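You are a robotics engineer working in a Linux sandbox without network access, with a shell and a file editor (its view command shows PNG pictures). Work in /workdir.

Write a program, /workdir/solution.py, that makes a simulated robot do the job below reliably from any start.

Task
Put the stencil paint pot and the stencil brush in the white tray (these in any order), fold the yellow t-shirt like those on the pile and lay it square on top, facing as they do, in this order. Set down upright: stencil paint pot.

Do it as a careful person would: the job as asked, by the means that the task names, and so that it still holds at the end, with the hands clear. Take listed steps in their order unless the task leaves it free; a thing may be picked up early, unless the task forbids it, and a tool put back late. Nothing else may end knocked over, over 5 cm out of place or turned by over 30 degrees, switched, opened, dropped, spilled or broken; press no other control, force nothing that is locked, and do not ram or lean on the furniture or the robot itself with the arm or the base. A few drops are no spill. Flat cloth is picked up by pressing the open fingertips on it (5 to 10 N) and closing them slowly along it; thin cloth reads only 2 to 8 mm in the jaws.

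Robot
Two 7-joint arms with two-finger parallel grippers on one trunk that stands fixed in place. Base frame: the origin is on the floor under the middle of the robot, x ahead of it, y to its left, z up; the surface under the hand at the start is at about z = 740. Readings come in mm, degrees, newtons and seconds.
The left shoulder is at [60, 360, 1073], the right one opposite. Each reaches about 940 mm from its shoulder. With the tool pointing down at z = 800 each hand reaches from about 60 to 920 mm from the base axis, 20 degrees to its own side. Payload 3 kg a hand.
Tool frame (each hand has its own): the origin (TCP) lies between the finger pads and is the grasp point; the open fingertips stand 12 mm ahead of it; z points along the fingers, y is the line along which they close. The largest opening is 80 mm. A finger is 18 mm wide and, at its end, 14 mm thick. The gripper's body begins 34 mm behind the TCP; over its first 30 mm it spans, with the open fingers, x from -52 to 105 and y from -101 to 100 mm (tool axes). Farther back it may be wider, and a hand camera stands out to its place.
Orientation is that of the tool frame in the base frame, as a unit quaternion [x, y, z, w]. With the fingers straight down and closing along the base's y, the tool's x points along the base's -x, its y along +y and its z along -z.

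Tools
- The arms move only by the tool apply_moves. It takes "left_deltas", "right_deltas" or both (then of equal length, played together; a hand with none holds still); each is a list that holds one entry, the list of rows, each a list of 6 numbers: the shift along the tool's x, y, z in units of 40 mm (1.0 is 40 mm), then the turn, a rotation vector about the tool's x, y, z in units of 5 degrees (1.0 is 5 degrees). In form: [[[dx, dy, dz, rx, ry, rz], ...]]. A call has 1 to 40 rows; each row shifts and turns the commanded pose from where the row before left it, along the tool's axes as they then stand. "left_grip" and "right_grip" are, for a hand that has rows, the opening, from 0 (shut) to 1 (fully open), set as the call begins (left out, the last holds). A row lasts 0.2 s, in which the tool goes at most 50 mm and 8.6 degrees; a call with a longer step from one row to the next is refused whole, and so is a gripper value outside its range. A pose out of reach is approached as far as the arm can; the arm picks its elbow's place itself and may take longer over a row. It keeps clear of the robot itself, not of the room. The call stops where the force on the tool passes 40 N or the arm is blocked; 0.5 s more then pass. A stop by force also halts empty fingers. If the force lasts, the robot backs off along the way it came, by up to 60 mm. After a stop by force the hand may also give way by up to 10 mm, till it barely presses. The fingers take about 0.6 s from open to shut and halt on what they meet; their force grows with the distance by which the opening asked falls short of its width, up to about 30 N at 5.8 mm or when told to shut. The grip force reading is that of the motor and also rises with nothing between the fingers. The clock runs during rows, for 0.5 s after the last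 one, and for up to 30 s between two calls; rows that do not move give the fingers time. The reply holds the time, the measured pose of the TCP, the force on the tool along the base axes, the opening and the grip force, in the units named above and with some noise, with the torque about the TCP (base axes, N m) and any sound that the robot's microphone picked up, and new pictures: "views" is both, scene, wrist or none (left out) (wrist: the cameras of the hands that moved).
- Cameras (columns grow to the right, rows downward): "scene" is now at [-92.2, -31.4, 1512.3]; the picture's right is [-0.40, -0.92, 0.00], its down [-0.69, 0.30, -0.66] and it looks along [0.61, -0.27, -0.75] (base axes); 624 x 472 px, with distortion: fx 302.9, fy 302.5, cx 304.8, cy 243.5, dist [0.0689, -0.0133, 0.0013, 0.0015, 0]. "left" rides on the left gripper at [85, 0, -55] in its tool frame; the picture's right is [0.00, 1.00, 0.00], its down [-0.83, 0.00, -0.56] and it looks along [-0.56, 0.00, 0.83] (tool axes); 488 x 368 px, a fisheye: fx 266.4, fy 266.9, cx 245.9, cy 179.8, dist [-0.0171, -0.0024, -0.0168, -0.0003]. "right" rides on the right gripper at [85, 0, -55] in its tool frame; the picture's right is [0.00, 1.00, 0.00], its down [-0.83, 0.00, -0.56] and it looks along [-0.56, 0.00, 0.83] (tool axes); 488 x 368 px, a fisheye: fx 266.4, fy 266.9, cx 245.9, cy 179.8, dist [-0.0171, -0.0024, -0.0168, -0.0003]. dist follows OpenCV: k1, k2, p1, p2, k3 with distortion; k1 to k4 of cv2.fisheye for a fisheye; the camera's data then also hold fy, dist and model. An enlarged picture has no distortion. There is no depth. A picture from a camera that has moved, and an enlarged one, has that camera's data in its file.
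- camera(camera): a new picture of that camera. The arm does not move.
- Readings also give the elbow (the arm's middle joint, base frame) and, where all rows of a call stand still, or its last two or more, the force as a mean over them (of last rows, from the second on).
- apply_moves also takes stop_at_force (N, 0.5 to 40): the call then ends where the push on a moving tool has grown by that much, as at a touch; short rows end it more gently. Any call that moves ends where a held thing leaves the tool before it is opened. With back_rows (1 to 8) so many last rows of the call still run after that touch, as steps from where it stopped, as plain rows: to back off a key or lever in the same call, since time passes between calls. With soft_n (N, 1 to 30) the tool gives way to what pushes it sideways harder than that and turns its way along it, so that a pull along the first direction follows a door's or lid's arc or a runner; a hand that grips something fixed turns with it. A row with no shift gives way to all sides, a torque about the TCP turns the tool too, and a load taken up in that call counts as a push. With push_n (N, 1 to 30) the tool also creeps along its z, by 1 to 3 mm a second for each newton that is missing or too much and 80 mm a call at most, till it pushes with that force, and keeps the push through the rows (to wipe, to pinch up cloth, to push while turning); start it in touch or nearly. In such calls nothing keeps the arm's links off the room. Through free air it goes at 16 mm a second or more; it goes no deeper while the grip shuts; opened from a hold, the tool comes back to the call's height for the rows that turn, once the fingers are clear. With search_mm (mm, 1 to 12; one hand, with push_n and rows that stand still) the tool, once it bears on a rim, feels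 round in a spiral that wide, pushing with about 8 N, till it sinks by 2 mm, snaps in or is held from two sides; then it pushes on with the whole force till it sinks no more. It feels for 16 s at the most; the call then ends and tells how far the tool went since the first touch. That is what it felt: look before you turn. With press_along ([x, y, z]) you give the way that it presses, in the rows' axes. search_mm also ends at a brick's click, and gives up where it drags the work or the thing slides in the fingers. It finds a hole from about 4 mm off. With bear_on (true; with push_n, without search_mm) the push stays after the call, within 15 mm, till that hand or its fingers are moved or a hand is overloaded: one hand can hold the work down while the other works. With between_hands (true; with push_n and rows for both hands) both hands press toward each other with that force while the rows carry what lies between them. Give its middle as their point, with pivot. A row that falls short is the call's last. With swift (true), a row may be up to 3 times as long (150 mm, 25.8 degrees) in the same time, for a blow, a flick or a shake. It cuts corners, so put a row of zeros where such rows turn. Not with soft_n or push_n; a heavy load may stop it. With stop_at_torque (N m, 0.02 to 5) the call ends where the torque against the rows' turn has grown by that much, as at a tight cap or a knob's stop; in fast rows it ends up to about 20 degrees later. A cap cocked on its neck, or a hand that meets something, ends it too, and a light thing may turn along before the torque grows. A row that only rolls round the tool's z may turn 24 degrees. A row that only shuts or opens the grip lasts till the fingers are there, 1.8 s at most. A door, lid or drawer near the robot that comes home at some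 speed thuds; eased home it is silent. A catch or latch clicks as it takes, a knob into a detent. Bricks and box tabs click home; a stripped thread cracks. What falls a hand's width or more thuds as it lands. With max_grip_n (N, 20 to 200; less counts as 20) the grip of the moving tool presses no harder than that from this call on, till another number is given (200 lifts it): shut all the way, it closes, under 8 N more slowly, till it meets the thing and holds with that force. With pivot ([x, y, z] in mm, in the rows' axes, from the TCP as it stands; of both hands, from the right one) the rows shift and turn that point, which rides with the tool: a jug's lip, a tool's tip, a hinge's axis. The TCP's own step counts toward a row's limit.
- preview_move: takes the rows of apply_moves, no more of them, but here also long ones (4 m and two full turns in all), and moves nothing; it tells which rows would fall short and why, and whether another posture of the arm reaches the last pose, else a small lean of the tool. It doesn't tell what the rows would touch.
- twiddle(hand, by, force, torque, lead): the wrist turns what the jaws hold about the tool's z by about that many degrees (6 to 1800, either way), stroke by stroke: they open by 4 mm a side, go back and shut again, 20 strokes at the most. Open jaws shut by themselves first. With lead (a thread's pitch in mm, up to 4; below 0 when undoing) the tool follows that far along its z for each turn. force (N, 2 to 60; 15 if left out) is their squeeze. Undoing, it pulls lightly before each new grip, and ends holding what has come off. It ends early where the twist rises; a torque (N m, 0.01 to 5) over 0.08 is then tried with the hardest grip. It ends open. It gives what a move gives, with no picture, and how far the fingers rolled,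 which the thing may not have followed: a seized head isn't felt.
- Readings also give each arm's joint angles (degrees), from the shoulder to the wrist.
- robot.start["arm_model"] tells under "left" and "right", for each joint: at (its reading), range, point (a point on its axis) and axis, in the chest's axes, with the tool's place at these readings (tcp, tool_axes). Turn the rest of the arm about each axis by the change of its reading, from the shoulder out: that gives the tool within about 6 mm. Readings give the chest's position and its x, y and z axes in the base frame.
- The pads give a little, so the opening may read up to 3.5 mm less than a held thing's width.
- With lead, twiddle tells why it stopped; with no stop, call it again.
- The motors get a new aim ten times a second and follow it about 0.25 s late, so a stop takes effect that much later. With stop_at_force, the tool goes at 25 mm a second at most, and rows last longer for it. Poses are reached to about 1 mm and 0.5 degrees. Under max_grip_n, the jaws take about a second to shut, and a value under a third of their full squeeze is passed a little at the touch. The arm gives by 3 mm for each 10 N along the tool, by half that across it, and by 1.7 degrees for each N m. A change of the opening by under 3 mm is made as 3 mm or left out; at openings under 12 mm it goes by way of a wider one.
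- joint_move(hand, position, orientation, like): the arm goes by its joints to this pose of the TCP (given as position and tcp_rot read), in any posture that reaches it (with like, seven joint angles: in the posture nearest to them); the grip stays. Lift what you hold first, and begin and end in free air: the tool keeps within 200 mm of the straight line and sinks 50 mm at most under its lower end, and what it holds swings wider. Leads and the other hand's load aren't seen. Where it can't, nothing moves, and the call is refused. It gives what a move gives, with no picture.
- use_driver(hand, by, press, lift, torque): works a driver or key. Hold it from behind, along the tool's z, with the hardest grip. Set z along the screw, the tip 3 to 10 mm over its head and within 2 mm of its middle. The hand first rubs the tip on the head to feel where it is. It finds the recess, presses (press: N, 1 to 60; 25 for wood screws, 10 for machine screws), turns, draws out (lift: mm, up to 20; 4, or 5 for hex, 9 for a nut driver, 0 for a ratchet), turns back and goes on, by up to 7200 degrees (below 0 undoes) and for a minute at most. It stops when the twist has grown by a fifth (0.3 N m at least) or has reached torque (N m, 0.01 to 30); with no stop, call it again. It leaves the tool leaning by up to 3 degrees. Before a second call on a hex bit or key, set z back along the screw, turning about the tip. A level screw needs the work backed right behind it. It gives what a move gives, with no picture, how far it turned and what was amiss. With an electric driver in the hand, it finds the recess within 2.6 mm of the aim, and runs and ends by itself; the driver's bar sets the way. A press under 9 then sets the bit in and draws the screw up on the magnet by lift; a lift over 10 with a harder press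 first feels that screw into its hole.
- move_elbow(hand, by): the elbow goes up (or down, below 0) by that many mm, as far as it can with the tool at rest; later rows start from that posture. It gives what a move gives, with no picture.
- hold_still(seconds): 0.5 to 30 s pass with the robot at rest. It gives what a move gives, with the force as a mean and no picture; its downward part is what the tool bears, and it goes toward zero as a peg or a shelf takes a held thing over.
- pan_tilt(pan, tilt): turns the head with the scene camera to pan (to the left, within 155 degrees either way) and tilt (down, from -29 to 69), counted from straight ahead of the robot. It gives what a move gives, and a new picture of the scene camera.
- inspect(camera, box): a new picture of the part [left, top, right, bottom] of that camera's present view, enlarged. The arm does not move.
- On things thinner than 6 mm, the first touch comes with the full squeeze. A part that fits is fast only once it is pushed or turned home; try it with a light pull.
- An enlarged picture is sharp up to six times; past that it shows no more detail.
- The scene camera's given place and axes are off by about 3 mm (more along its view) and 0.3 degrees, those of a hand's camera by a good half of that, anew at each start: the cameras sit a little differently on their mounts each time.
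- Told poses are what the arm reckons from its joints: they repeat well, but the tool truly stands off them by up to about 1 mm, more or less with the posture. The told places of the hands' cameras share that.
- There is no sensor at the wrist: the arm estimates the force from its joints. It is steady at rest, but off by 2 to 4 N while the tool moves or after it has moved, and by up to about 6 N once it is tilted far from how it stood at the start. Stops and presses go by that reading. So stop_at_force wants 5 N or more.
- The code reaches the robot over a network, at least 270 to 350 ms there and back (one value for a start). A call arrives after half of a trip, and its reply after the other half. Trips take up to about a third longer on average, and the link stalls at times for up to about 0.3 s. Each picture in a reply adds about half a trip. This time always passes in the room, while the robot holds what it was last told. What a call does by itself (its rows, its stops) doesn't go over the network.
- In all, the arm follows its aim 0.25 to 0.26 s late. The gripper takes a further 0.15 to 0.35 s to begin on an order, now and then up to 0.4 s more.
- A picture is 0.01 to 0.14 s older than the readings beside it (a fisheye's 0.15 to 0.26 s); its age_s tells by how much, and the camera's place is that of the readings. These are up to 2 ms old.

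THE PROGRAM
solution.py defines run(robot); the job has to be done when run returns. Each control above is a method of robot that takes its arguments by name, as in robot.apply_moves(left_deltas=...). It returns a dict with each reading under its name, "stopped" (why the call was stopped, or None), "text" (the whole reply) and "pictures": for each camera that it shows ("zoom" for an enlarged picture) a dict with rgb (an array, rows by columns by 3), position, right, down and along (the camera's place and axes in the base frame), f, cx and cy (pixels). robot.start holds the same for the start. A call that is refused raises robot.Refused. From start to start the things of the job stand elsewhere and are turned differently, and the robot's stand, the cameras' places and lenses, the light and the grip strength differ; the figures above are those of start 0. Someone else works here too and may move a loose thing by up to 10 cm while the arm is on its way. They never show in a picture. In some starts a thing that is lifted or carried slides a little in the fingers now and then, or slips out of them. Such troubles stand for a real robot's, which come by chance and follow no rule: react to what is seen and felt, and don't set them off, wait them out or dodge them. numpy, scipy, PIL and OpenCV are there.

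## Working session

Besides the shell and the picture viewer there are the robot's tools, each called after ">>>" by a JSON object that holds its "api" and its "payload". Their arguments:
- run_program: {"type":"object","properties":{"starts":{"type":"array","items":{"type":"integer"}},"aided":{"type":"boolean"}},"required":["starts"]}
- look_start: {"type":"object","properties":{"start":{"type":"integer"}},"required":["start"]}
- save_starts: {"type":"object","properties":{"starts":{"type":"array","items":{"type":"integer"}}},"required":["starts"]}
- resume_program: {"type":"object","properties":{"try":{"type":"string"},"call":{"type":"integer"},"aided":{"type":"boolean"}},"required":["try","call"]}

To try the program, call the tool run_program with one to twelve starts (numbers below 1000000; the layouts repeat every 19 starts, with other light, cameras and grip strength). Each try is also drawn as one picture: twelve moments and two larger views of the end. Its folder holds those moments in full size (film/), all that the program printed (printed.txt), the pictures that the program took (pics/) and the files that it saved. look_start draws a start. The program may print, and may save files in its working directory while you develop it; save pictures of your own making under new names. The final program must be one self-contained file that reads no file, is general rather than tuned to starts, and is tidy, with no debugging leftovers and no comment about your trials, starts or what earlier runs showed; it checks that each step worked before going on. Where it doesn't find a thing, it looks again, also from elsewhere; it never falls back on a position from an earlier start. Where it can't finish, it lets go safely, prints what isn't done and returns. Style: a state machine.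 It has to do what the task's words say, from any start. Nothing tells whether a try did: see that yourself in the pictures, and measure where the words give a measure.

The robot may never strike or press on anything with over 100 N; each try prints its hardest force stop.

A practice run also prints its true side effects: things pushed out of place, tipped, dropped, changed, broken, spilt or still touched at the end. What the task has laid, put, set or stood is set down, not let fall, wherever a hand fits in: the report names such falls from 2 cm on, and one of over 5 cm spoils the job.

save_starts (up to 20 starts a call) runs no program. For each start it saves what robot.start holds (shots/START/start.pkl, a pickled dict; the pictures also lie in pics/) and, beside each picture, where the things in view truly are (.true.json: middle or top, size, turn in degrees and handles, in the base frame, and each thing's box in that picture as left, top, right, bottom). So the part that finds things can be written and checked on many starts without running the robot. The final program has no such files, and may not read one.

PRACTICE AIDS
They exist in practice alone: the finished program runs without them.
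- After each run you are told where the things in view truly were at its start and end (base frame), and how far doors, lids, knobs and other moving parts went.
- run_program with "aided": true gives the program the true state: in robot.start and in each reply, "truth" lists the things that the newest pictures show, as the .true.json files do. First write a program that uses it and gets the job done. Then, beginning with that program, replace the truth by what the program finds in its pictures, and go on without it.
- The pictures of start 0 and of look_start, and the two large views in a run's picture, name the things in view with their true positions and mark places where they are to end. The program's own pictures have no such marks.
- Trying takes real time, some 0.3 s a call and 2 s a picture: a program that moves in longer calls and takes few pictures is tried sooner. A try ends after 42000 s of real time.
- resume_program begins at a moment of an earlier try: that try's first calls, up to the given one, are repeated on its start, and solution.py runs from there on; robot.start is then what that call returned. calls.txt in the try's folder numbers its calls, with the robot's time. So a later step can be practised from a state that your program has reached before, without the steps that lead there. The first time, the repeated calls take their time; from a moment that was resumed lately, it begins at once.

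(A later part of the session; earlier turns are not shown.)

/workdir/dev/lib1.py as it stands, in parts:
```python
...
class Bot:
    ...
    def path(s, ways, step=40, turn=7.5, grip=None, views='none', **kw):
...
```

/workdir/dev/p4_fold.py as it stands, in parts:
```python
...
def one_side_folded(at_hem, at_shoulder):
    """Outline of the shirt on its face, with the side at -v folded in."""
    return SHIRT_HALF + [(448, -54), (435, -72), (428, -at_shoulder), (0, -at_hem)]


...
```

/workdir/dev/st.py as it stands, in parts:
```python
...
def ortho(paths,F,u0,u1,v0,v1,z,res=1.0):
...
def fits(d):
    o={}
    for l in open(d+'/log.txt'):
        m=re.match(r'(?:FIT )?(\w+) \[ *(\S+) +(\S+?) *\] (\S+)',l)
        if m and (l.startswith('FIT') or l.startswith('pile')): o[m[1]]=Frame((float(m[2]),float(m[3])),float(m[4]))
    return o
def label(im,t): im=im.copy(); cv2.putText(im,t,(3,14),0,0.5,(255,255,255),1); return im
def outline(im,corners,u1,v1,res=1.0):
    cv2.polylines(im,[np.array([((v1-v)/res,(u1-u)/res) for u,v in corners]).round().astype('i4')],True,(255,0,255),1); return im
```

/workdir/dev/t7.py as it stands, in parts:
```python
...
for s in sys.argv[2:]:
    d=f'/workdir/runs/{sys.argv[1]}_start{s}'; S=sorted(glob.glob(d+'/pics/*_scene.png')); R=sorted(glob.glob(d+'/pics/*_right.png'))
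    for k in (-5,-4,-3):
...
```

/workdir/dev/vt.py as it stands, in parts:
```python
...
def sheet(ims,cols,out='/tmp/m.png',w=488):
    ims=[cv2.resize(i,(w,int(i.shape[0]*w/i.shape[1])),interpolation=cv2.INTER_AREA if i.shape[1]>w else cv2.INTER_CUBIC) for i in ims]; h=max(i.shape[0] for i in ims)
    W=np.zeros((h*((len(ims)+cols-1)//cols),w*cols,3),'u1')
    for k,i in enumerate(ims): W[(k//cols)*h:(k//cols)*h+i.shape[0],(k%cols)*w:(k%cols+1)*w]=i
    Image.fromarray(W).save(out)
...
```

```bash
cd /workdir/dev; cat lay.py vt.py mock.py t8.py t9.py st.py; python3 lay.py
```

```text
import json,glob,numpy as np
L={}
for s in range(19):
    T={}
    fs=glob.glob(f'/workdir/shots/{s}/pics/*.true.json')
    for f in fs:
        for t in json.load(open(f))['things']:
            k=t['name']+(str(int(t['centre'][2]>760)) if 'folded' in t['name'] else ''); T[k]=t
    for f in glob.glob(f'/workdir/runs/007_start{s+19}/truth_pile.json'):
        for k,t in json.load(open(f)).items(): T.setdefault(k,t)
    L[s]=T
if __name__=='__main__':
  for s,T in L.items():
    g=lambda k:(T[k]['centre'][:2],T[k].get('yaw')) if k in T else None
    sh=T.get('yellow t-shirt'); c=np.array(sh['own_corners'])[:,:2]; h=(c[0]+c[1])/2; d=np.array(sh['neck'][:2])-h
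    print(s,'tray',g('white tray'),'pile',g('folded yellow t-shirt1'),'hem',h,round(np.degrees(np.arctan2(d[1],d[0]))),'pot',g('stencil paint pot') and g('stencil paint pot')[0],'brush',g('stencil brush') and g('stencil brush')[0])
for s,(c,y) in {12:((708,-666),-77),13:((607,-716),-113),14:((534,-635),-62),15:((689,-690),-73),16:((618,-662),-105),17:((684,-656),-72)}.items():
    L[s].setdefault('folded yellow t-shirt1',dict(name='folded yellow t-shirt',centre=[*c,771],yaw=y))
import json,glob,sys,time
from PIL import Image
src=''.join(open(f'/workdir/dev/{n}.py').read() for n in ('p0_head','p1_arms','p2_see','p3_find','p4_fold'))
exec(src)
def load(path):
    d=json.load(open(path.replace('.png','.json'))); d['rgb']=np.array(Image.open(path).convert('RGB')); return d
def view(path): return View(load(path), on_hand=('left.png' in path or 'right.png' in path))
def labels(v):
    o=np.zeros(v.clear.shape+(3,),'u1')
    for n,c in (('seen',(90,90,90)),('table',(0,110,110)),('yellow',(255,220,0)),('wood',(170,90,30)),('red',(255,0,0)),('white',(255,255,255))): o[v.masks[n]>0]=c
    return o
def draw(v,pts,z,im=None,c=(255,0,255)):
    im=v.picture['rgb'].copy() if im is None else im
    a,b=v.project(at_height(pts,z) if np.shape(pts)[-1]==2 else pts)
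    for x,y in zip(a.ravel(),b.ravel()): cv2.circle(im,(int(round(x)),int(round(y))),1,c,-1)
    return im
def sheet(ims,cols,out='/tmp/m.png',w=488):
    ims=[cv2.resize(i,(w,int(i.shape[0]*w/i.shape[1])),interpolation=cv2.INTER_AREA if i.shape[1]>w else cv2.INTER_CUBIC) for i in ims]; h=max(i.shape[0] for i in ims)
    W=np.zeros((h*((len(ims)+cols-1)//cols),w*cols,3),'u1')
    for k,i in enumerate(ims): W[(k//cols)*h:(k//cols)*h+i.shape[0],(k%cols)*w:(k%cols+1)*w]=i
    Image.fromarray(W).save(out)
def tframe(t):
    c = np.array(t['own_corners'])[:, :2]; h = (c[0]+c[1])/2
    return Frame(h, bearing(np.array(t['neck'][:2])-h))
"""Kinematic stand-in for the robot: follows rows, checks limits, draws flat pictures."""
import sys, os, pickle, copy, numpy as np, cv2, runpy
from scipy.spatial.transform import Rotation as Rot
sys.path.insert(0,'/workdir/dev')
import kin, vt
from lay import L
class Refused(Exception): pass
class Mock:
    Refused = Refused
    def __init__(s, k):
        s.start = pickle.load(open(f'/workdir/shots/{k%19}/start.pkl','rb')); s.T = copy.deepcopy(L[k%19])
        s.T.setdefault('folded yellow t-shirt1', dict(name='folded yellow t-shirt', centre=[650,-700,771], yaw=-90))
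        s.start['truth'] = list(s.T.values()); s.st = {k: v for k, v in s.start.items() if k != 'pictures'}
        s.p = {h: np.array(s.st[h+'_position'], float) for h in vt.HANDS}; s.R = {h: Rot.from_quat(s.st[h+'_tcp_rot']).as_matrix() for h in vt.HANDS}
        s.q = {h: s.st[h+'_joint angles'] for h in vt.HANDS}; s.n = 0; s.held = {}; s.stage = 0
        s.shirt = vt.tframe(s.T['yellow t-shirt']).place(vt.SHIRT); s.scene = s.start['pictures']['scene']; s.flower = None
        s.pos = {n: np.array(s.T[n]['centre'][:2]+[740.]) for n in ('stencil brush', 'stencil paint pot')}
    def pic(s, c):
        p = dict(s.scene if c == 'scene' else s.start['pictures'][c])
        if c != 'scene':
            R = s.R[c]; p.update(position=s.p[c]+R@[85,0,-55], right=R@[0,1,0], down=R@[-.829,0,-.559], along=R@[-.559,0,.829])
        im = np.zeros_like(p['rgb']); im[:] = (150,140,120); p['rgb'] = im; v = vt.View.__new__(vt.View); v.picture = p; v.position = np.array(p['position'])
        def fill(P3, col, hull=False):
            a, b = v.project(P3); ok = a > -900; q = np.stack([a, b], -1)[ok]
            if len(q) < 3: return
            q = (q*16).astype('i4'); cv2.fillPoly(im, [cv2.convexHull(q) if hull else q], col, shift=4)
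        def poly(c, z): return vt.at_height(vt.along_outline(c)[0], z)
        for x in range(230, 1130, 100):
            for y in range(-1100, 500, 100): fill(poly([(x,y+102),(x+102,y+102),(x+102,y),(x,y)], 740), (70,105,95))
        fill(poly(s.shirt, 743), (180,150,45))
        t = s.T['folded yellow t-shirt1']; F = vt.Frame(t['centre'][:2], t['yaw']+90); c_ = F.place(vt.folded(*vt.FOLDED))
        fill(poly(c_, 762), (180,150,45)); ring = np.array([vt.heading(a) for a in range(0, 360, 15)])
        fill(vt.at_height(F(-60, 0)+40*ring, 782), (170,55,60))
        t = s.T['white tray']; c_ = vt.Frame(t['centre'][:2], t['yaw']).place(vt.rectangle(vt.TRAY)); fill(np.r_[poly(c_, 741), poly(c_, 780)], (190,180,162), True)
        for n, r, h, col in (('stencil brush', 13, 84, (150,105,65)), ('stencil paint pot', 21, 52, (160,45,45))):
            q = s.pos[n]; fill(np.r_[vt.at_height(q[:2]+r*ring, q[2]), vt.at_height(q[:2]+r*ring, q[2]+h)], col, True)
        return p
    def reply(s, cams=()):
        s.n += 1
        for h in vt.HANDS: s.st.update({h+'_position': s.p[h].round(1).tolist(), h+'_tcp_rot': Rot.from_matrix(s.R[h]).as_quat().tolist(), h+'_joint angles': np.round(s.q[h]).tolist()})
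        for n in s.pos: s.T[n]['centre'][:2] = s.pos[n][:2].tolist()
        return dict(s.st, stopped=None, text='', pictures={c: s.pic(c) for c in cams}, truth=list(s.T.values()))
    def pan_tilt(s, pan, tilt):
        a = np.r_[np.cos(np.radians(tilt))*vt.heading(pan), -np.sin(np.radians(tilt))]; r = np.r_[vt.heading(pan-90), 0]
        s.scene = dict(s.scene, along=a, right=r, down=np.cross(a, r)); return s.reply(['scene'])
    def camera(s, camera): return s.reply([camera])
    def hold_still(s, seconds): return s.reply()
    def inspect(s, camera, box): return s.reply()
    def release(s, h):
        w = s.held.pop(h, None)
        if w != 'cloth' or 'cloth' in s.held.values(): return
        s.stage += 1; l, r = s.p['left'][:2], s.p['right'][:2]; P = s.prog
        if s.stage == 1: s.G = vt.Frame(l, vt.bearing(r-l)).moved(-18, 62); s.shirt = s.G.place(P['one_side_folded'](88, 90))
        if s.stage == 2: s.shirt = s.G.place(P['both_sides_folded'](185, 190, 0))
        if s.stage == 3: s.shirt = s.G.moved(448-115, 0).place(P['folded'](229, 189))
        if s.stage == 4:
            s.shirt = np.array([(0,0),(0,1),(1,1.)]); u = s.R['right'][:2, 1]; F = vt.Frame(r, vt.bearing(u)); t = s.T['folded yellow t-shirt1']
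            if F.local(t['centre'][:2])[0] < 0: F = F.moved(0, 0, 180)
            s.T['yellow t-shirt'].update(centre=[*F(105, 0), 790], neck=[*F(200, 0), 790])
    def apply_moves(s, views='none', **k):
        hs = [h for h in vt.HANDS if h+'_deltas' in k]
        assert len({len(k[h+'_deltas'][0]) for h in hs}) == 1 and 1 <= len(k[hs[0]+'_deltas'][0]) <= 40
        for h in hs:
            g = k.get(h+'_grip')
            if g is not None:
                assert 0 <= g <= 1; s.st[h+'_finger_gap'] = 80*g
                if g > 0: s.release(h)
                else:
                    s.held[h] = next((n for n in s.pos if np.linalg.norm(s.pos[n][:2]-s.p[h][:2]) < 15), 'cloth')
                    s.st[h+'_finger_gap'] = {'cloth': 4.0, 'stencil brush': 23, 'stencil paint pot': 41.6}[s.held[h]]
            p0 = s.p[h].copy()
            for row in k[h+'_deltas'][0]:
                assert all(type(x) is float for x in row); row = np.array(row)
                assert np.linalg.norm(row[:3])*40 <= 50 and np.linalg.norm(row[3:])*5 <= 8.6, row
                s.p[h] = s.p[h]+s.R[h]@row[:3]*40; s.R[h] = s.R[h]@Rot.from_rotvec(np.radians(row[3:]*5)).as_matrix()
                s.q[h], e = kin.ik(h, s.q[h], s.p[h], s.R[h])
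                if e > 2 or abs(s.q[h][4]) > 100: print('MOCK call', s.n+1, h, s.p[h].round(), 'err %.0f' % e, np.round(s.q[h]))
            if s.held.get(h) in s.pos: s.pos[s.held[h]] += s.p[h]-p0
            if 'push_n' in k and h not in s.held and s.stage == 0: s.shirt = s.shirt+(s.p[h]-p0)[:2]
        s.st['t'] += 0.2*len(k[hs[0]+'_deltas'][0])+0.8
        if s.stage == 2 and len(s.held) == 2 and s.p['left'][2] > 850 and not hasattr(s, 'dragged'):
            s.dragged = 1; s.G = s.G.moved(-110, 0); s.shirt = s.shirt-110*s.G.u
        return s.reply({'none': [], 'scene': ['scene'], 'wrist': hs, 'both': ['scene']+hs}[views])
if __name__ == '__main__':
    for k in map(int, sys.argv[1:]):
        d = f'/tmp/mock/x_start{k}'; os.makedirs(d, exist_ok=True); os.chdir(d)
        m = Mock(k); m.prog = runpy.run_path('/workdir/solution.py'); m.prog['run'](m); print('start', k, 'calls', m.n, 't %.0f' % m.st['t'])
from st import *
ims=[]
for s in sys.argv[2:]:
    d=f'/workdir/runs/{sys.argv[1]}_start{s}'; Z=sorted(glob.glob(d+'/pics/*_zoom.png')); R=sorted(glob.glob(d+'/pics/*_right.png')); f=fits(d)
    for z in Z[:5]: ims.append(label(cv2.resize(load(z)['rgb'],(250,250),interpolation=cv2.INTER_AREA),s))
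    for k in (-6,-4,-2): ims.append(outline(ortho([R[k]],f['pile'],-170,170,-170,170,795,1.0),rectangle(FOLDED),170,170))
sheet(ims,8,w=250)
from st import *
rows=[]
for s in sys.argv[2:]:
    d=f'/workdir/runs/{sys.argv[1]}_start{s}'; f=fits(d); R=sorted(glob.glob(d+'/pics/*_right.png')); two=lambda p:[p,p.replace('right','left')]
    T=open(d+'/log.txt').read(); vb=re.search('variant B (.*)',T)[1]; vh=re.search('variant hem (.*)',T)[1]
    b=ortho(two(R[-10]),f['B'],-20,480,-120,120,747,1.6)
    c=ortho([R[-7]],f['package'],-156,156,-130,130,754,1.0)
    h=min(x.shape[0] for x in (b,c)); rows.append(np.hstack([label(b[:h],s+' '+vb),label(c[:h],vh)]))
sheet(rows,3,w=int(rows[0].shape[1]*1.25))
from vt import *
import re
def ortho(paths,F,u0,u1,v0,v1,z,res=1.0):
    vs=[view(p) for p in paths]
    U,Vv=np.meshgrid(np.arange(u1,u0,-res),np.arange(v1,v0,-res),indexing='ij'); P=at_height(F(U,Vv),z)
    out=np.zeros(U.shape+(3,),'u1'); best=np.zeros(U.shape)
    for v in vs:
        a,b=v.project(P); w=v.weight(P)*(v.sample('seen',P)>0.5)
        im=cv2.remap(v.picture['rgb'],a.astype('f4'),b.astype('f4'),cv2.INTER_CUBIC); im=np.clip(im*(165/np.percentile(v.picture['rgb'][...,1],90)),0,255).astype('u1')
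        out[w>best]=im[w>best]; best=np.maximum(best,w)
    return out
def fits(d):
    o={}
    for l in open(d+'/log.txt'):
        m=re.match(r'(?:FIT )?(\w+) \[ *(\S+) +(\S+?) *\] (\S+)',l)
        if m and (l.startswith('FIT') or l.startswith('pile')): o[m[1]]=Frame((float(m[2]),float(m[3])),float(m[4]))
    return o
def label(im,t): im=im.copy(); cv2.putText(im,t,(3,14),0,0.5,(255,255,255),1); return im
def outline(im,corners,u1,v1,res=1.0):
    cv2.polylines(im,[np.array([((v1-v)/res,(u1-u)/res) for u,v in corners]).round().astype('i4')],True,(255,0,255),1); return im
0 tray ([755.0, 33.0], -117.0) pile ([572.0, -803.0], -112.0) hem [ 427.5 -402.5] 2 pot [577.0, 27.0] brush [429.0, -153.0]
1 tray ([764.0, 139.0], -107.0) pile ([541.0, -590.0], -115.0) hem [ 446. -293.] 13 pot [467.0, 76.0] brush [599.0, 117.0]
2 tray ([802.0, 236.0], -57.0) pile ([610.0, -667.0], -104.0) hem [ 507.5 -257. ] 15 pot [426.0, 58.0] brush [573.0, 248.0]
3 tray ([819.0, 114.0], -71.0) pile ([781.0, -737.0], -92.0) hem [ 448.  -341.5] 6 pot [471.0, 50.0] brush [609.0, 90.0]
4 tray ([805.0, 196.0], -98.0) pile ([690.0, -726.0], -63.0) hem [ 425.5 -246.5] 0 pot [642.0, 60.0] brush [578.0, 274.0]
5 tray ([725.0, 159.0], -73.0) pile ([624.0, -537.0], -100.0) hem [ 559.5 -252.5] 9 pot [559.0, 22.0] brush [583.0, 368.0]
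6 tray ([731.0, 85.0], -172.0) pile ([729.0, -769.0], -103.0) hem [ 456.5 -327. ] 4 pot [473.0, 173.0] brush [592.0, 1.0]
7 tray ([799.0, 147.0], 121.0) pile ([524.0, -647.0], -83.0) hem [ 396. -268.] 6 pot [657.0, 348.0] brush [608.0, 134.0]
8 tray ([739.0, 60.0], -83.0) pile ([616.0, -688.0], -95.0) hem [ 512.  -334.5] 3 pot [432.0, -70.0] brush [530.0, 245.0]
9 tray ([711.0, 219.0], -81.0) pile ([693.0, -669.0], -56.0) hem [ 417.5 -185. ] 1 pot [481.0, 235.0] brush [418.0, 282.0]
10 tray ([725.0, 143.0], -78.0) pile ([554.0, -647.0], -58.0) hem [ 439.5 -313. ] 12 pot [502.0, 141.0] brush [563.0, 131.0]
11 tray ([767.0, 199.0], -112.0) pile ([625.0, -636.0], -76.0) hem [ 468. -261.] 10 pot [639.0, 10.0] brush [508.0, 240.0]
12 tray ([719.0, 193.0], -69.0) pile None hem [ 517. -308.] 5 pot [455.0, 145.0] brush [702.0, 20.0]
13 tray ([683.0, 113.0], -79.0) pile None hem [ 449.5 -299.5] 2 pot [520.0, 81.0] brush [620.0, 295.0]
14 tray ([681.0, 295.0], -145.0) pile None hem [ 443.5 -312. ] 9 pot [637.0, -23.0] brush [486.0, -1.0]
15 tray ([826.0, 153.0], -79.0) pile None hem [ 499.5 -237. ] -7 pot [534.0, 64.0] brush [494.0, 182.0]
16 tray ([646.0, 127.0], -155.0) pile None hem [ 522.5 -403. ] 5 pot [534.0, -41.0] brush [706.0, -57.0]
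17 tray ([744.0, 296.0], 160.0) pile None hem [ 451.  -285.5] 6 pot [592.0, 118.0] brush [514.0, 212.0]
18 tray ([774.0, 205.0], -103.0) pile ([583.0, -522.0], -91.0) hem [ 458.  -227.5] -1 pot [571.0, 301.0] brush [494.0, 78.0]
```

```bash
cd /workdir; cut -c1-260 runs/013_start44/log.txt | grep -v '^      shirt'; cat runs/013_start44/calls.txt | tail -5 | cut -c1-200
```

```text
start t 0.0 wall 0 None | l [544. 215. 982.   0.   0.   0.] F0.0 gap 80.1 q56 [0.1, 47.1] | r [ 538. -276.  976.   -0.    0.    0.] F0.0 gap 80.1 q56 [0.3, 45.6]
pan t 1.2 wall 3 None | l [544. 215. 982.   0.   0.   0.] F-0.1 gap 80.1 q56 [0.1, 47.1] | r [ 538. -277.  977.    0.    0.    0.] F0.0 gap 80.1 q56 [0.3, 45.6]
survey t 3.5 wall 10 None | l [ 540.  210. 1100.    0.    0.    0.] F-0.7 gap 45.0 q56 [1.1, 64.4] | r [ 570. -480. 1100.   -0.    0.    0.] F-0.4 gap 45.0 q56 [-0.6, 65.0]
FIT shirt [ 452.8 -327.5] 4.2 [] agree 1.00
rough pile [ 726. -774.] -20.0
pile look t 6.7 wall 17 None | l [ 540.  210. 1099.    0.    0.    0.] F-1.2 gap 45.0 q56 [1.1, 64.3] | r [ 676. -774. 1051.  -20.    0.   -0.] F-1.1 gap 45.0 q56 [10.5, 76.6]
pile [ 732.1 -768.3] -12.6
{'name': 'folded yellow t-shirt', 'centre': [729.0, -769.0, 771.0], 'size': [189.0, 229.0, 21.0], 'yaw': -103.0, 'tilt': 0, 'foot_top_z': [761.0, 782.0]}
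above t 11.9 wall 29 None | l [591.   0. 901.   0.  -0.   0.] F0.6 gap 69.9 q56 [-8.1, 46.6] | r [ 569. -480. 1099.    0.   -0.   -0.] F-1.0 gap 45.0 q56 [-1.0, 64.8]
put t 22.8 wall 61 None | l [769.  91. 930.   0.   0.  -0.] F-1.0 gap 54.9 q56 [-6.4, 64.5] | r [ 570. -480. 1099.    0.   -0.   -0.] F0.3 gap 45.0 q56 [-1.0, 64.8]
above t 25.5 wall 69 None | l [472. 174. 900.   8.   0.   0.] F-0.1 gap 69.7 q56 [-0.8, 31.8] | r [ 570. -480. 1099.    0.   -0.   -0.] F0.6 gap 45.0 q56 [-1.0, 64.9]
put t 36.0 wall 97 None | l [697.  80. 930.   8.  -0.  -0.] F0.3 gap 54.6 q56 [-6.2, 55.5] | r [ 569. -481. 1099.    0.   -0.   -0.] F0.3 gap 45.0 q56 [-1.0, 64.9]
slide (array([ 477.69276041, -325.68887563]), array([-39.89126932,  -2.94730933]))
slid t 42.5 wall 207 None | l [ 540.  209. 1000.    0.    0.    0.] F0.3 gap 59.8 q56 [0.2, 49.6] | r [ 440. -328.  755.    4.   -1.   -0.] F6.1 gap 60.1 q56 [-0.8, 4.6]
survey t 46.5 wall 240 None | l [ 540.  210. 1100.    0.    0.   -0.] F-1.0 gap 44.7 q56 [1.9, 64.3] | r [ 571. -481. 1100.   -0.   -0.    0.] F-0.5 gap 45.0 q56 [-0.6, 65.4]
FIT shirt [ 417.2 -330.6] 4.4 [] agree 1.00
lay [370.  30.] -55.0
down t 55.1 wall 265 None | l [ 428. -236.  756.    4.    0.   -0.] F0.6 gap 44.7 q56 [-19.2, 41.8] | r [ 812. -204.  756.  185.    0.    0.] F0.7 gap 45.0 q56 [-18.9, 54.6]
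pressed t 56.6 wall 308 None | l [ 428. -236.  755.    4.    0.   -0.] F6.2 gap 44.7 q56 [-19.3, 41.7] | r [ 813. -204.  755.  185.    0.    0.] F8.1 gap 45.0 q56 [-18.9, 54.6]
pinched t 59.8 wall 434 None | l [ 428. -236.  755.    4.    0.   -1.] F7.2 gap 3.4 q56 [-19.3, 41.0] | r [ 813. -204.  755.  184.    0.   -0.] F7.9 gap 3.6 q56 [-19.1, 54.2]
hanging t 66.3 wall 657 None | l [ 596.  164. 1136.  -55.   -0.    0.] F-0.3 gap 3.4 q56 [-0.8, 72.1] | r [ 816. -152. 1132.  125.   11.    3.] F0.5 gap 3.4 q56 [-9.8, 75.9]
laid t 72.1 wall 820 None | l [329. -18. 765. -55.  10.   7.] F0.1 gap 3.4 q56 [-41.9, 20.2] | r [ 550. -336.  766.  125.    7.    6.] F-0.3 gap 3.4 q56 [-4.8, 5.5]
A done t 76.3 wall 893 None | l [ 440.   17. 1021.  -55.    0.    0.] F-1.3 gap 24.4 q56 [0.6, 53.3] | r [ 634. -261. 1020.  125.    0.    0.] F-2.2 gap 24.4 q56 [-4.1, 56.1]
FIT A [377.4  35.5] -56.1 [95.9 79.1] agree 0.94
variant B 40 28 1
travel {'left': np.float64(101.89973842796039), 'right': np.float64(238.0)}
pressed t 81.2 wall 940 None | l [518. 110. 755. -56.  -0.  -0.] F6.8 gap 40.6 q56 [-9.4, 18.9] | r [ 757. -102.  755.  124.    0.   -0.] F7.0 gap 39.8 q56 [-19.6, 49.6]
pinched t 83.5 wall 995 None | l [518. 109. 755. -56.   0.  -0.] F5.8 gap 2.6 q56 [-9.6, 18.3] | r [ 757. -102.  755.  124.   -0.   -0.] F7.2 gap 2.3 q56 [-19.7, 49.7]
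B mid t 86.7 wall 1091 None | l [471.  80. 808. -56.   0.   1.] F-0.1 gap 2.6 q56 [-9.4, 22.7] | r [ 649. -173.  871.  124.    0.    0.] F-1.6 gap 2.3 q56 [-15.7, 41.1]
B over t 90.3 wall 1273 None | l [433.  53. 766. -56.  10.   6.] F0.5 gap 2.3 q56 [-30.5, 13.9] | r [ 558. -235.  772.  124.    8.    6.] F-1.3 gap 2.1 q56 [-21.9, 5.7]
B done t 100.3 wall 1567 None | l [ 407.   -4. 1021.  -56.    0.   -0.] F-0.3 gap 25.5 q56 [-0.3, 52.4] | r [ 598. -286. 1020.  124.   -0.   -0.] F-1.4 gap 25.2 q56 [-3.0, 54.2]
FIT B [385.7  43.7] -54.0 [181.6 189.  -10.2] agree 0.93
variant hem 70 36 6 1
hem down t 106.7 wall 1595 None | l [ 446.   81.  760. -144.   -0.    0.] F0.3 gap 36.4 q56 [-28.2, 16.8] | r [332.  -2. 762.  36.  -0.   0.] F-0.6 gap 36.1 q56 [-47.9, 18.8]
pressed t 108.2 wall 1651 None | l [ 446.   80.  756. -144.    0.   -0.] F8.9 gap 36.1 q56 [-28.9, 15.8] | r [332.  -1. 756.  36.   0.   0.] F5.9 gap 36.4 q56 [-49.2, 18.4]
pinched t 110.2 wall 1732 None | l [ 447.   80.  757. -144.    0.   -0.] F5.6 gap 2.9 q56 [-29.0, 16.0] | r [333.  -1. 757.  36.   0.   0.] F7.7 gap 2.3 q56 [-49.0, 18.4]
hem up t 114.5 wall 1866 None | l [ 514.  -11.  931. -144.   -0.    0.] F0.7 gap 2.9 q56 [-33.3, 52.0] | r [398. -97. 931.  36.  -0.   0.] F-1.1 gap 2.3 q56 [13.9, 37.7]
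FIT neck [309. 137.] -53.4 [] agree 0.69
drag [-120.6   -7.3] 0.6
hem over t 118.1 wall 2007 None | l [ 615. -153.  781. -143.   -5.    7.] F1.1 gap 2.9 q56 [-40.2, 74.8] | r [ 498. -238.  780.   37.   -6.    8.] F0.7 gap 2.3 q56 [-16.4, 22.0]
hem done t 127.6 wall 2216 None | l [ 519.  330. 1051.  -85.    0.  -20.] F0.9 gap 15.9 q56 [30.9, 62.1] | r [ 468. -161. 1010.   37.    0.    0.] F-0.7 gap 16.4 q56 [14.8, 51.8]
FIT package [ 510.4 -135.5] -54.8 [219.  197.2] agree 0.96
variant carry S 0 90 4 8 back 0 turn 0 r 841.6 dth 10
pressed t 132.3 wall 2352 None | l [ 519.  330. 1051.  -85.    0.  -20.] F1.1 gap 15.9 q56 [30.7, 61.9] | r [452. -52. 759.  35.   0.  -1.] F5.4 gap 50.2 q56 [-44.1, 24.0]
pinched t 138.9 wall 2767 None | l [ 519.  330. 1051.  -85.    0.  -20.] F0.6 gap 15.9 q56 [30.7, 61.9] | r [453. -52. 757.  35.   0.  -0.] F6.8 gap 5.2 q56 [-44.4, 23.5]
rolling t 142.9 wall 3025 None | l [ 519.  330. 1051.  -85.    0.  -20.] F0.4 gap 15.9 q56 [30.7, 61.9] | r [ 595. -257.  828.   35.   -6.    8.] F-0.1 gap 4.9 q56 [-21.9, 38.2]
rolled t 146.8 wall 3283 None | l [ 519.  330. 1051.  -85.    0.  -20.] F0.7 gap 15.9 q56 [30.7, 61.9] | r [ 698. -400.  825.   35.   -9.   12.] F-0.2 gap 4.9 q56 [-20.7, 55.9]
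at edge t 151.7 wall 3574 None | l [ 519.  330. 1051.  -85.    0.  -20.] F0.1 gap 15.9 q56 [30.7, 61.9] | r [ 755. -689.  862.   12.   -1.   13.] F-1.8 gap 4.9 q56 [-14.2, 75.3]
mid t 158.7 wall 4002 None | l [ 600.   21. 1120.  -81.    4.  -25.] F0.1 gap 15.9 q56 [17.7, 50.8] | r [ 742. -809.  837.    2.   13.    6.] F-1.0 gap 4.9 q56 [-15.6, 57.2]
laid t 162.1 wall 4150 None | l [ 601.   21. 1120.  -81.    4.  -25.] F0.9 gap 15.9 q56 [17.7, 50.8] | r [ 728. -873.  810.   -3.   20.   -0.] F-0.6 gap 4.9 q56 [-15.0, 45.9]
look1 t 168.7 wall 4371 None | l [ 601.   21. 1120.  -81.    4.  -25.] F0.1 gap 15.9 q56 [17.7, 50.8] | r [ 684. -757. 1049.  -13.   -0.   -0.] F-2.0 gap 80.1 q56 [-15.4, 76.5]
OFF look1 [ 21.3 -11.3] 97.6 pile [[729.0, -769.0, 771.0], -103.0, [739.0, -770.0, 750.0], -106.0]
pressed t 175.8 wall 4522 None | l [ 601.   21. 1120.  -81.    4.  -25.] F0.9 gap 15.9 q56 [17.7, 50.8] | r [ 708. -795.  810.   85.    0.    0.] F0.0 gap 69.9 q56 [-31.6, 63.8]
shoved t 179.4 wall 4901 None | l [ 600.   21. 1120.  -81.    4.  -25.] F0.4 gap 15.9 q56 [17.7, 50.8] | r [ 724. -725.  803.  -13.    0.   -0.] F4.7 gap 70.2 q56 [-15.2, 54.2]
look2 t 182.6 wall 4983 None | l [ 601.   21. 1120.  -81.    4.  -25.] F0.1 gap 15.9 q56 [17.7, 50.8] | r [ 684. -757. 1051.  -12.    0.    0.] F-0.7 gap 80.1 q56 [-9.6, 76.1]
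OFF look2 [4.6 0.7] 55.2 pile [[729.0, -769.0, 771.0], -103.0, [739.0, -770.0, 750.0], -106.0]
pressed t 188.6 wall 5039 None | l [ 601.   21. 1120.  -81.    4.  -25.] F0.9 gap 15.9 q56 [17.7, 50.8] | r [ 711. -768.  809.   42.   -0.   -0.] F0.4 gap 69.9 q56 [-21.4, 58.5]
shoved t 191.1 wall 5114 None | l [ 600.   21. 1120.  -81.    4.  -25.] F0.7 gap 15.9 q56 [17.7, 50.8] | r [ 719. -747.  804.  -13.    0.   -0.] F4.3 gap 70.2 q56 [-11.3, 55.3]
look3 t 194.3 wall 5246 None | l [ 601.   21. 1120.  -81.    4.  -25.] F0.4 gap 15.9 q56 [17.7, 50.8] | r [ 683. -758. 1051.  -13.    0.    0.] F-0.8 gap 80.1 q56 [-7.2, 75.9]
OFF look3 [0.6 0.2] 32.5 pile [[729.0, -769.0, 771.0], -103.0, [739.0, -770.0, 750.0], -106.0]
81 192.5 s apply_moves
82 194.3 s apply_moves
83 194.8 s camera
84 195.4 s inspect
85 197.7 s apply_moves
```

```bash
cd /workdir/dev; cat > t10.py <<'EOF'
from st import *
ims=[]
for run,ss in (('013',(38,41,43,44,47,50,51,52,53,54,55,56)),('011',(35,37)),('012',(54,41))):
  for s in ss:
    d=f'/workdir/runs/{run}_start{s}'; f=fits(d)
    # first call that has scene+left+right after the hanging scene picture
    S=sorted(glob.glob(d+'/pics/*_scene.png')); k=[i for i,p in enumerate(S) if not os.path.exists(p.replace('scene','left')) and i>1][0] if 0 else None
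    import os
    idx=[i for i,p in enumerate(S) if i>1 and not os.path.exists(p.replace('scene','left'))][0]
    p=S[idx+1]
    im=ortho([p.replace('scene','left'),p.replace('scene','right')],f['A'],-30,480,-120,290,744,1.6)
    outline(im,one_side_folded(90,90),480,290,1.6)
    ims.append(label(im,f'{run} {s}'))
sheet(ims,6,w=300)
EOF
python3 t10.py
```

```text
Traceback (most recent call last):
  File "/workdir/dev/t10.py", line 11, in <module>
    im=ortho([p.replace('scene','left'),p.replace('scene','right')],f['A'],-30,480,-120,290,744,1.6)
                                                                    ~^^^^^
KeyError: 'A'
```

View /tmp/m.png

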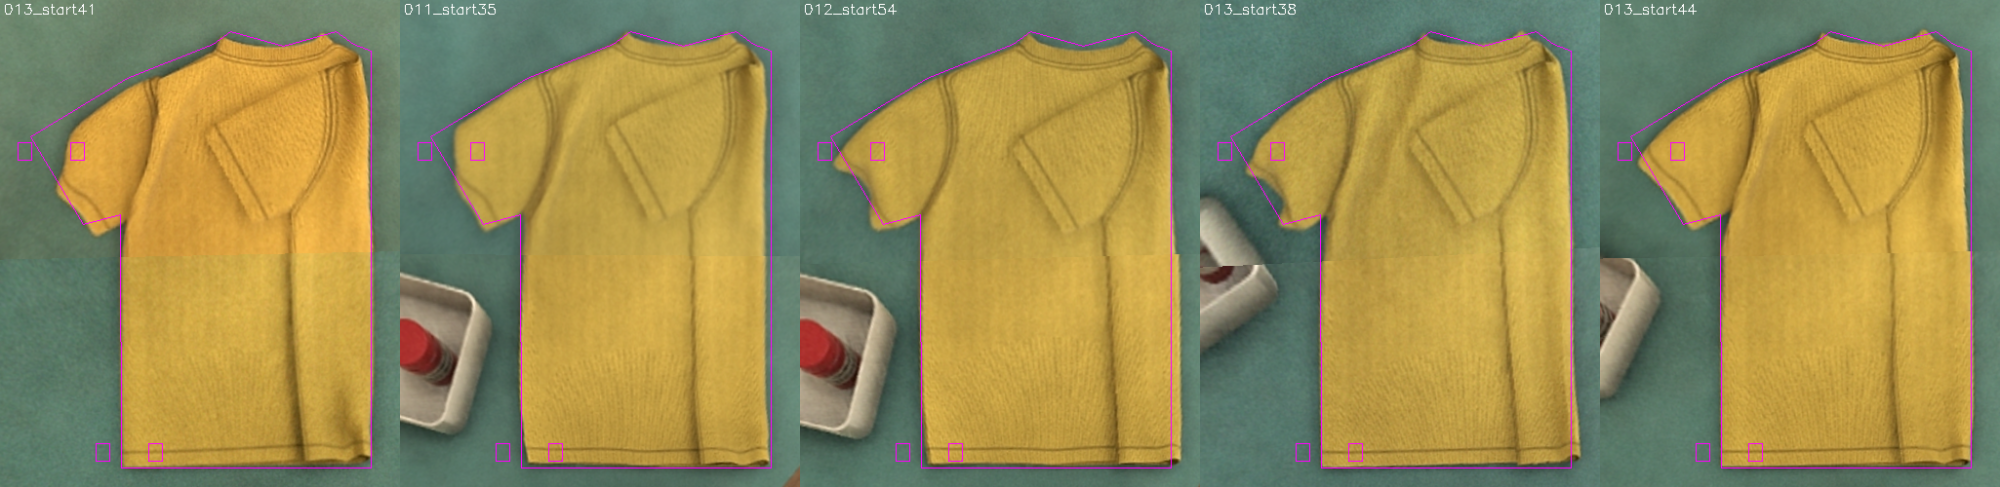

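```bash
cd /workdir/dev; sed -i "s/    # first call.*/    if 'A' not in f: print(d,'no A'); continue/" t10.py; python3 t10.py; grep -h -A3 'variant B' ../runs/012_start54/log.txt | cut -c1-200; grep -h pinched ../runs/01[23]_start*/log.txt | sed -E 's/.*gap ([0-9.]+).*gap ([0-9.]+).*/\1,\2/' | tr '\n' ' '
```

```text
/workdir/runs/012_start41 no A
variant B 34 20 1
travel {'left': np.float64(130.92373555958613), 'right': np.float64(258.1194812277124)}
pressed t 78.3 wall 1275 None | l [506. 130. 755. -51.   0.   0.] F4.9 gap 33.5 q56 [-5.8, 16.4] | r [760. -63. 755. 128.  -0.  -0.] F7.7 gap 33.8 q56 [-36.1, 57.1]
      shirt {'centre': [535.0, -121.0, 744.0], 'top_z': 762.0, 'own_corners': [[344.0, 20.0, 747.0], [491.0, 136.0, 741.0], [763.0, -68.0, 741.0], [631.0, -189.0, 747.0]], 'lies_open': 0.78, 'neck': [
3.7,4.8 2.2,2.2 3.0,3.0 28.1,3.7 3.4,3.9 2.2,2.2 3.4,3.4 16.2,5.9 3.7,3.4 2.5,2.5 2.8,2.8 15.8,6.8 5.7,4.2 2.1,2.3 2.9,3.2 27.9,4.6 4.6,3.8 2.4,2.4 3.4,3.1 40.3,6.7 3.4,4.7 2.2,1.9 2.5,2.5 16.4,5.6 3.2,3.8 2.8,2.3 2.9,2.6 27.8,3.1 5.0,4.0 0.0,2.2 3.4,3.1 40.3,6.5 5.1,3.4 2.1,1.9 2.9,2.5 39.7,4.9 3.4,5.2 2.5,2.5 2.7,3.1 15.4,3.1 3.8,3.4 2.3,0.0 2.5,2.3 16.4,4.0 3.4,3.6 2.5,2.5 3.1,3.1 16.0,3.1 3.4,3.6 2.6,2.3 2.9,2.3 15.9,5.2 3.7,3.7 2.5,2.2 2.8,3.1 15.8,3.7 3.6,4.2 2.3,2.5 2.9,2.7 16.0,3.2 4.1,5.8 2.4,2.6 3.1,2.4 16.1,4.3 3.1,3.7 2.5,2.2 2.8,3.1 15.8,3.7 5.6,4.7 2.3,2.0 2.8,2.6 15.7,3.0 7.1,3.7 2.2,2.2 2.5,2.8 15.5,3.7 4.0,3.2 2.5,2.3 3.0,2.9 16.1,4.2 3.5,3.9 2.3,2.5 3.0,3.0 16.1,3.7 
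```

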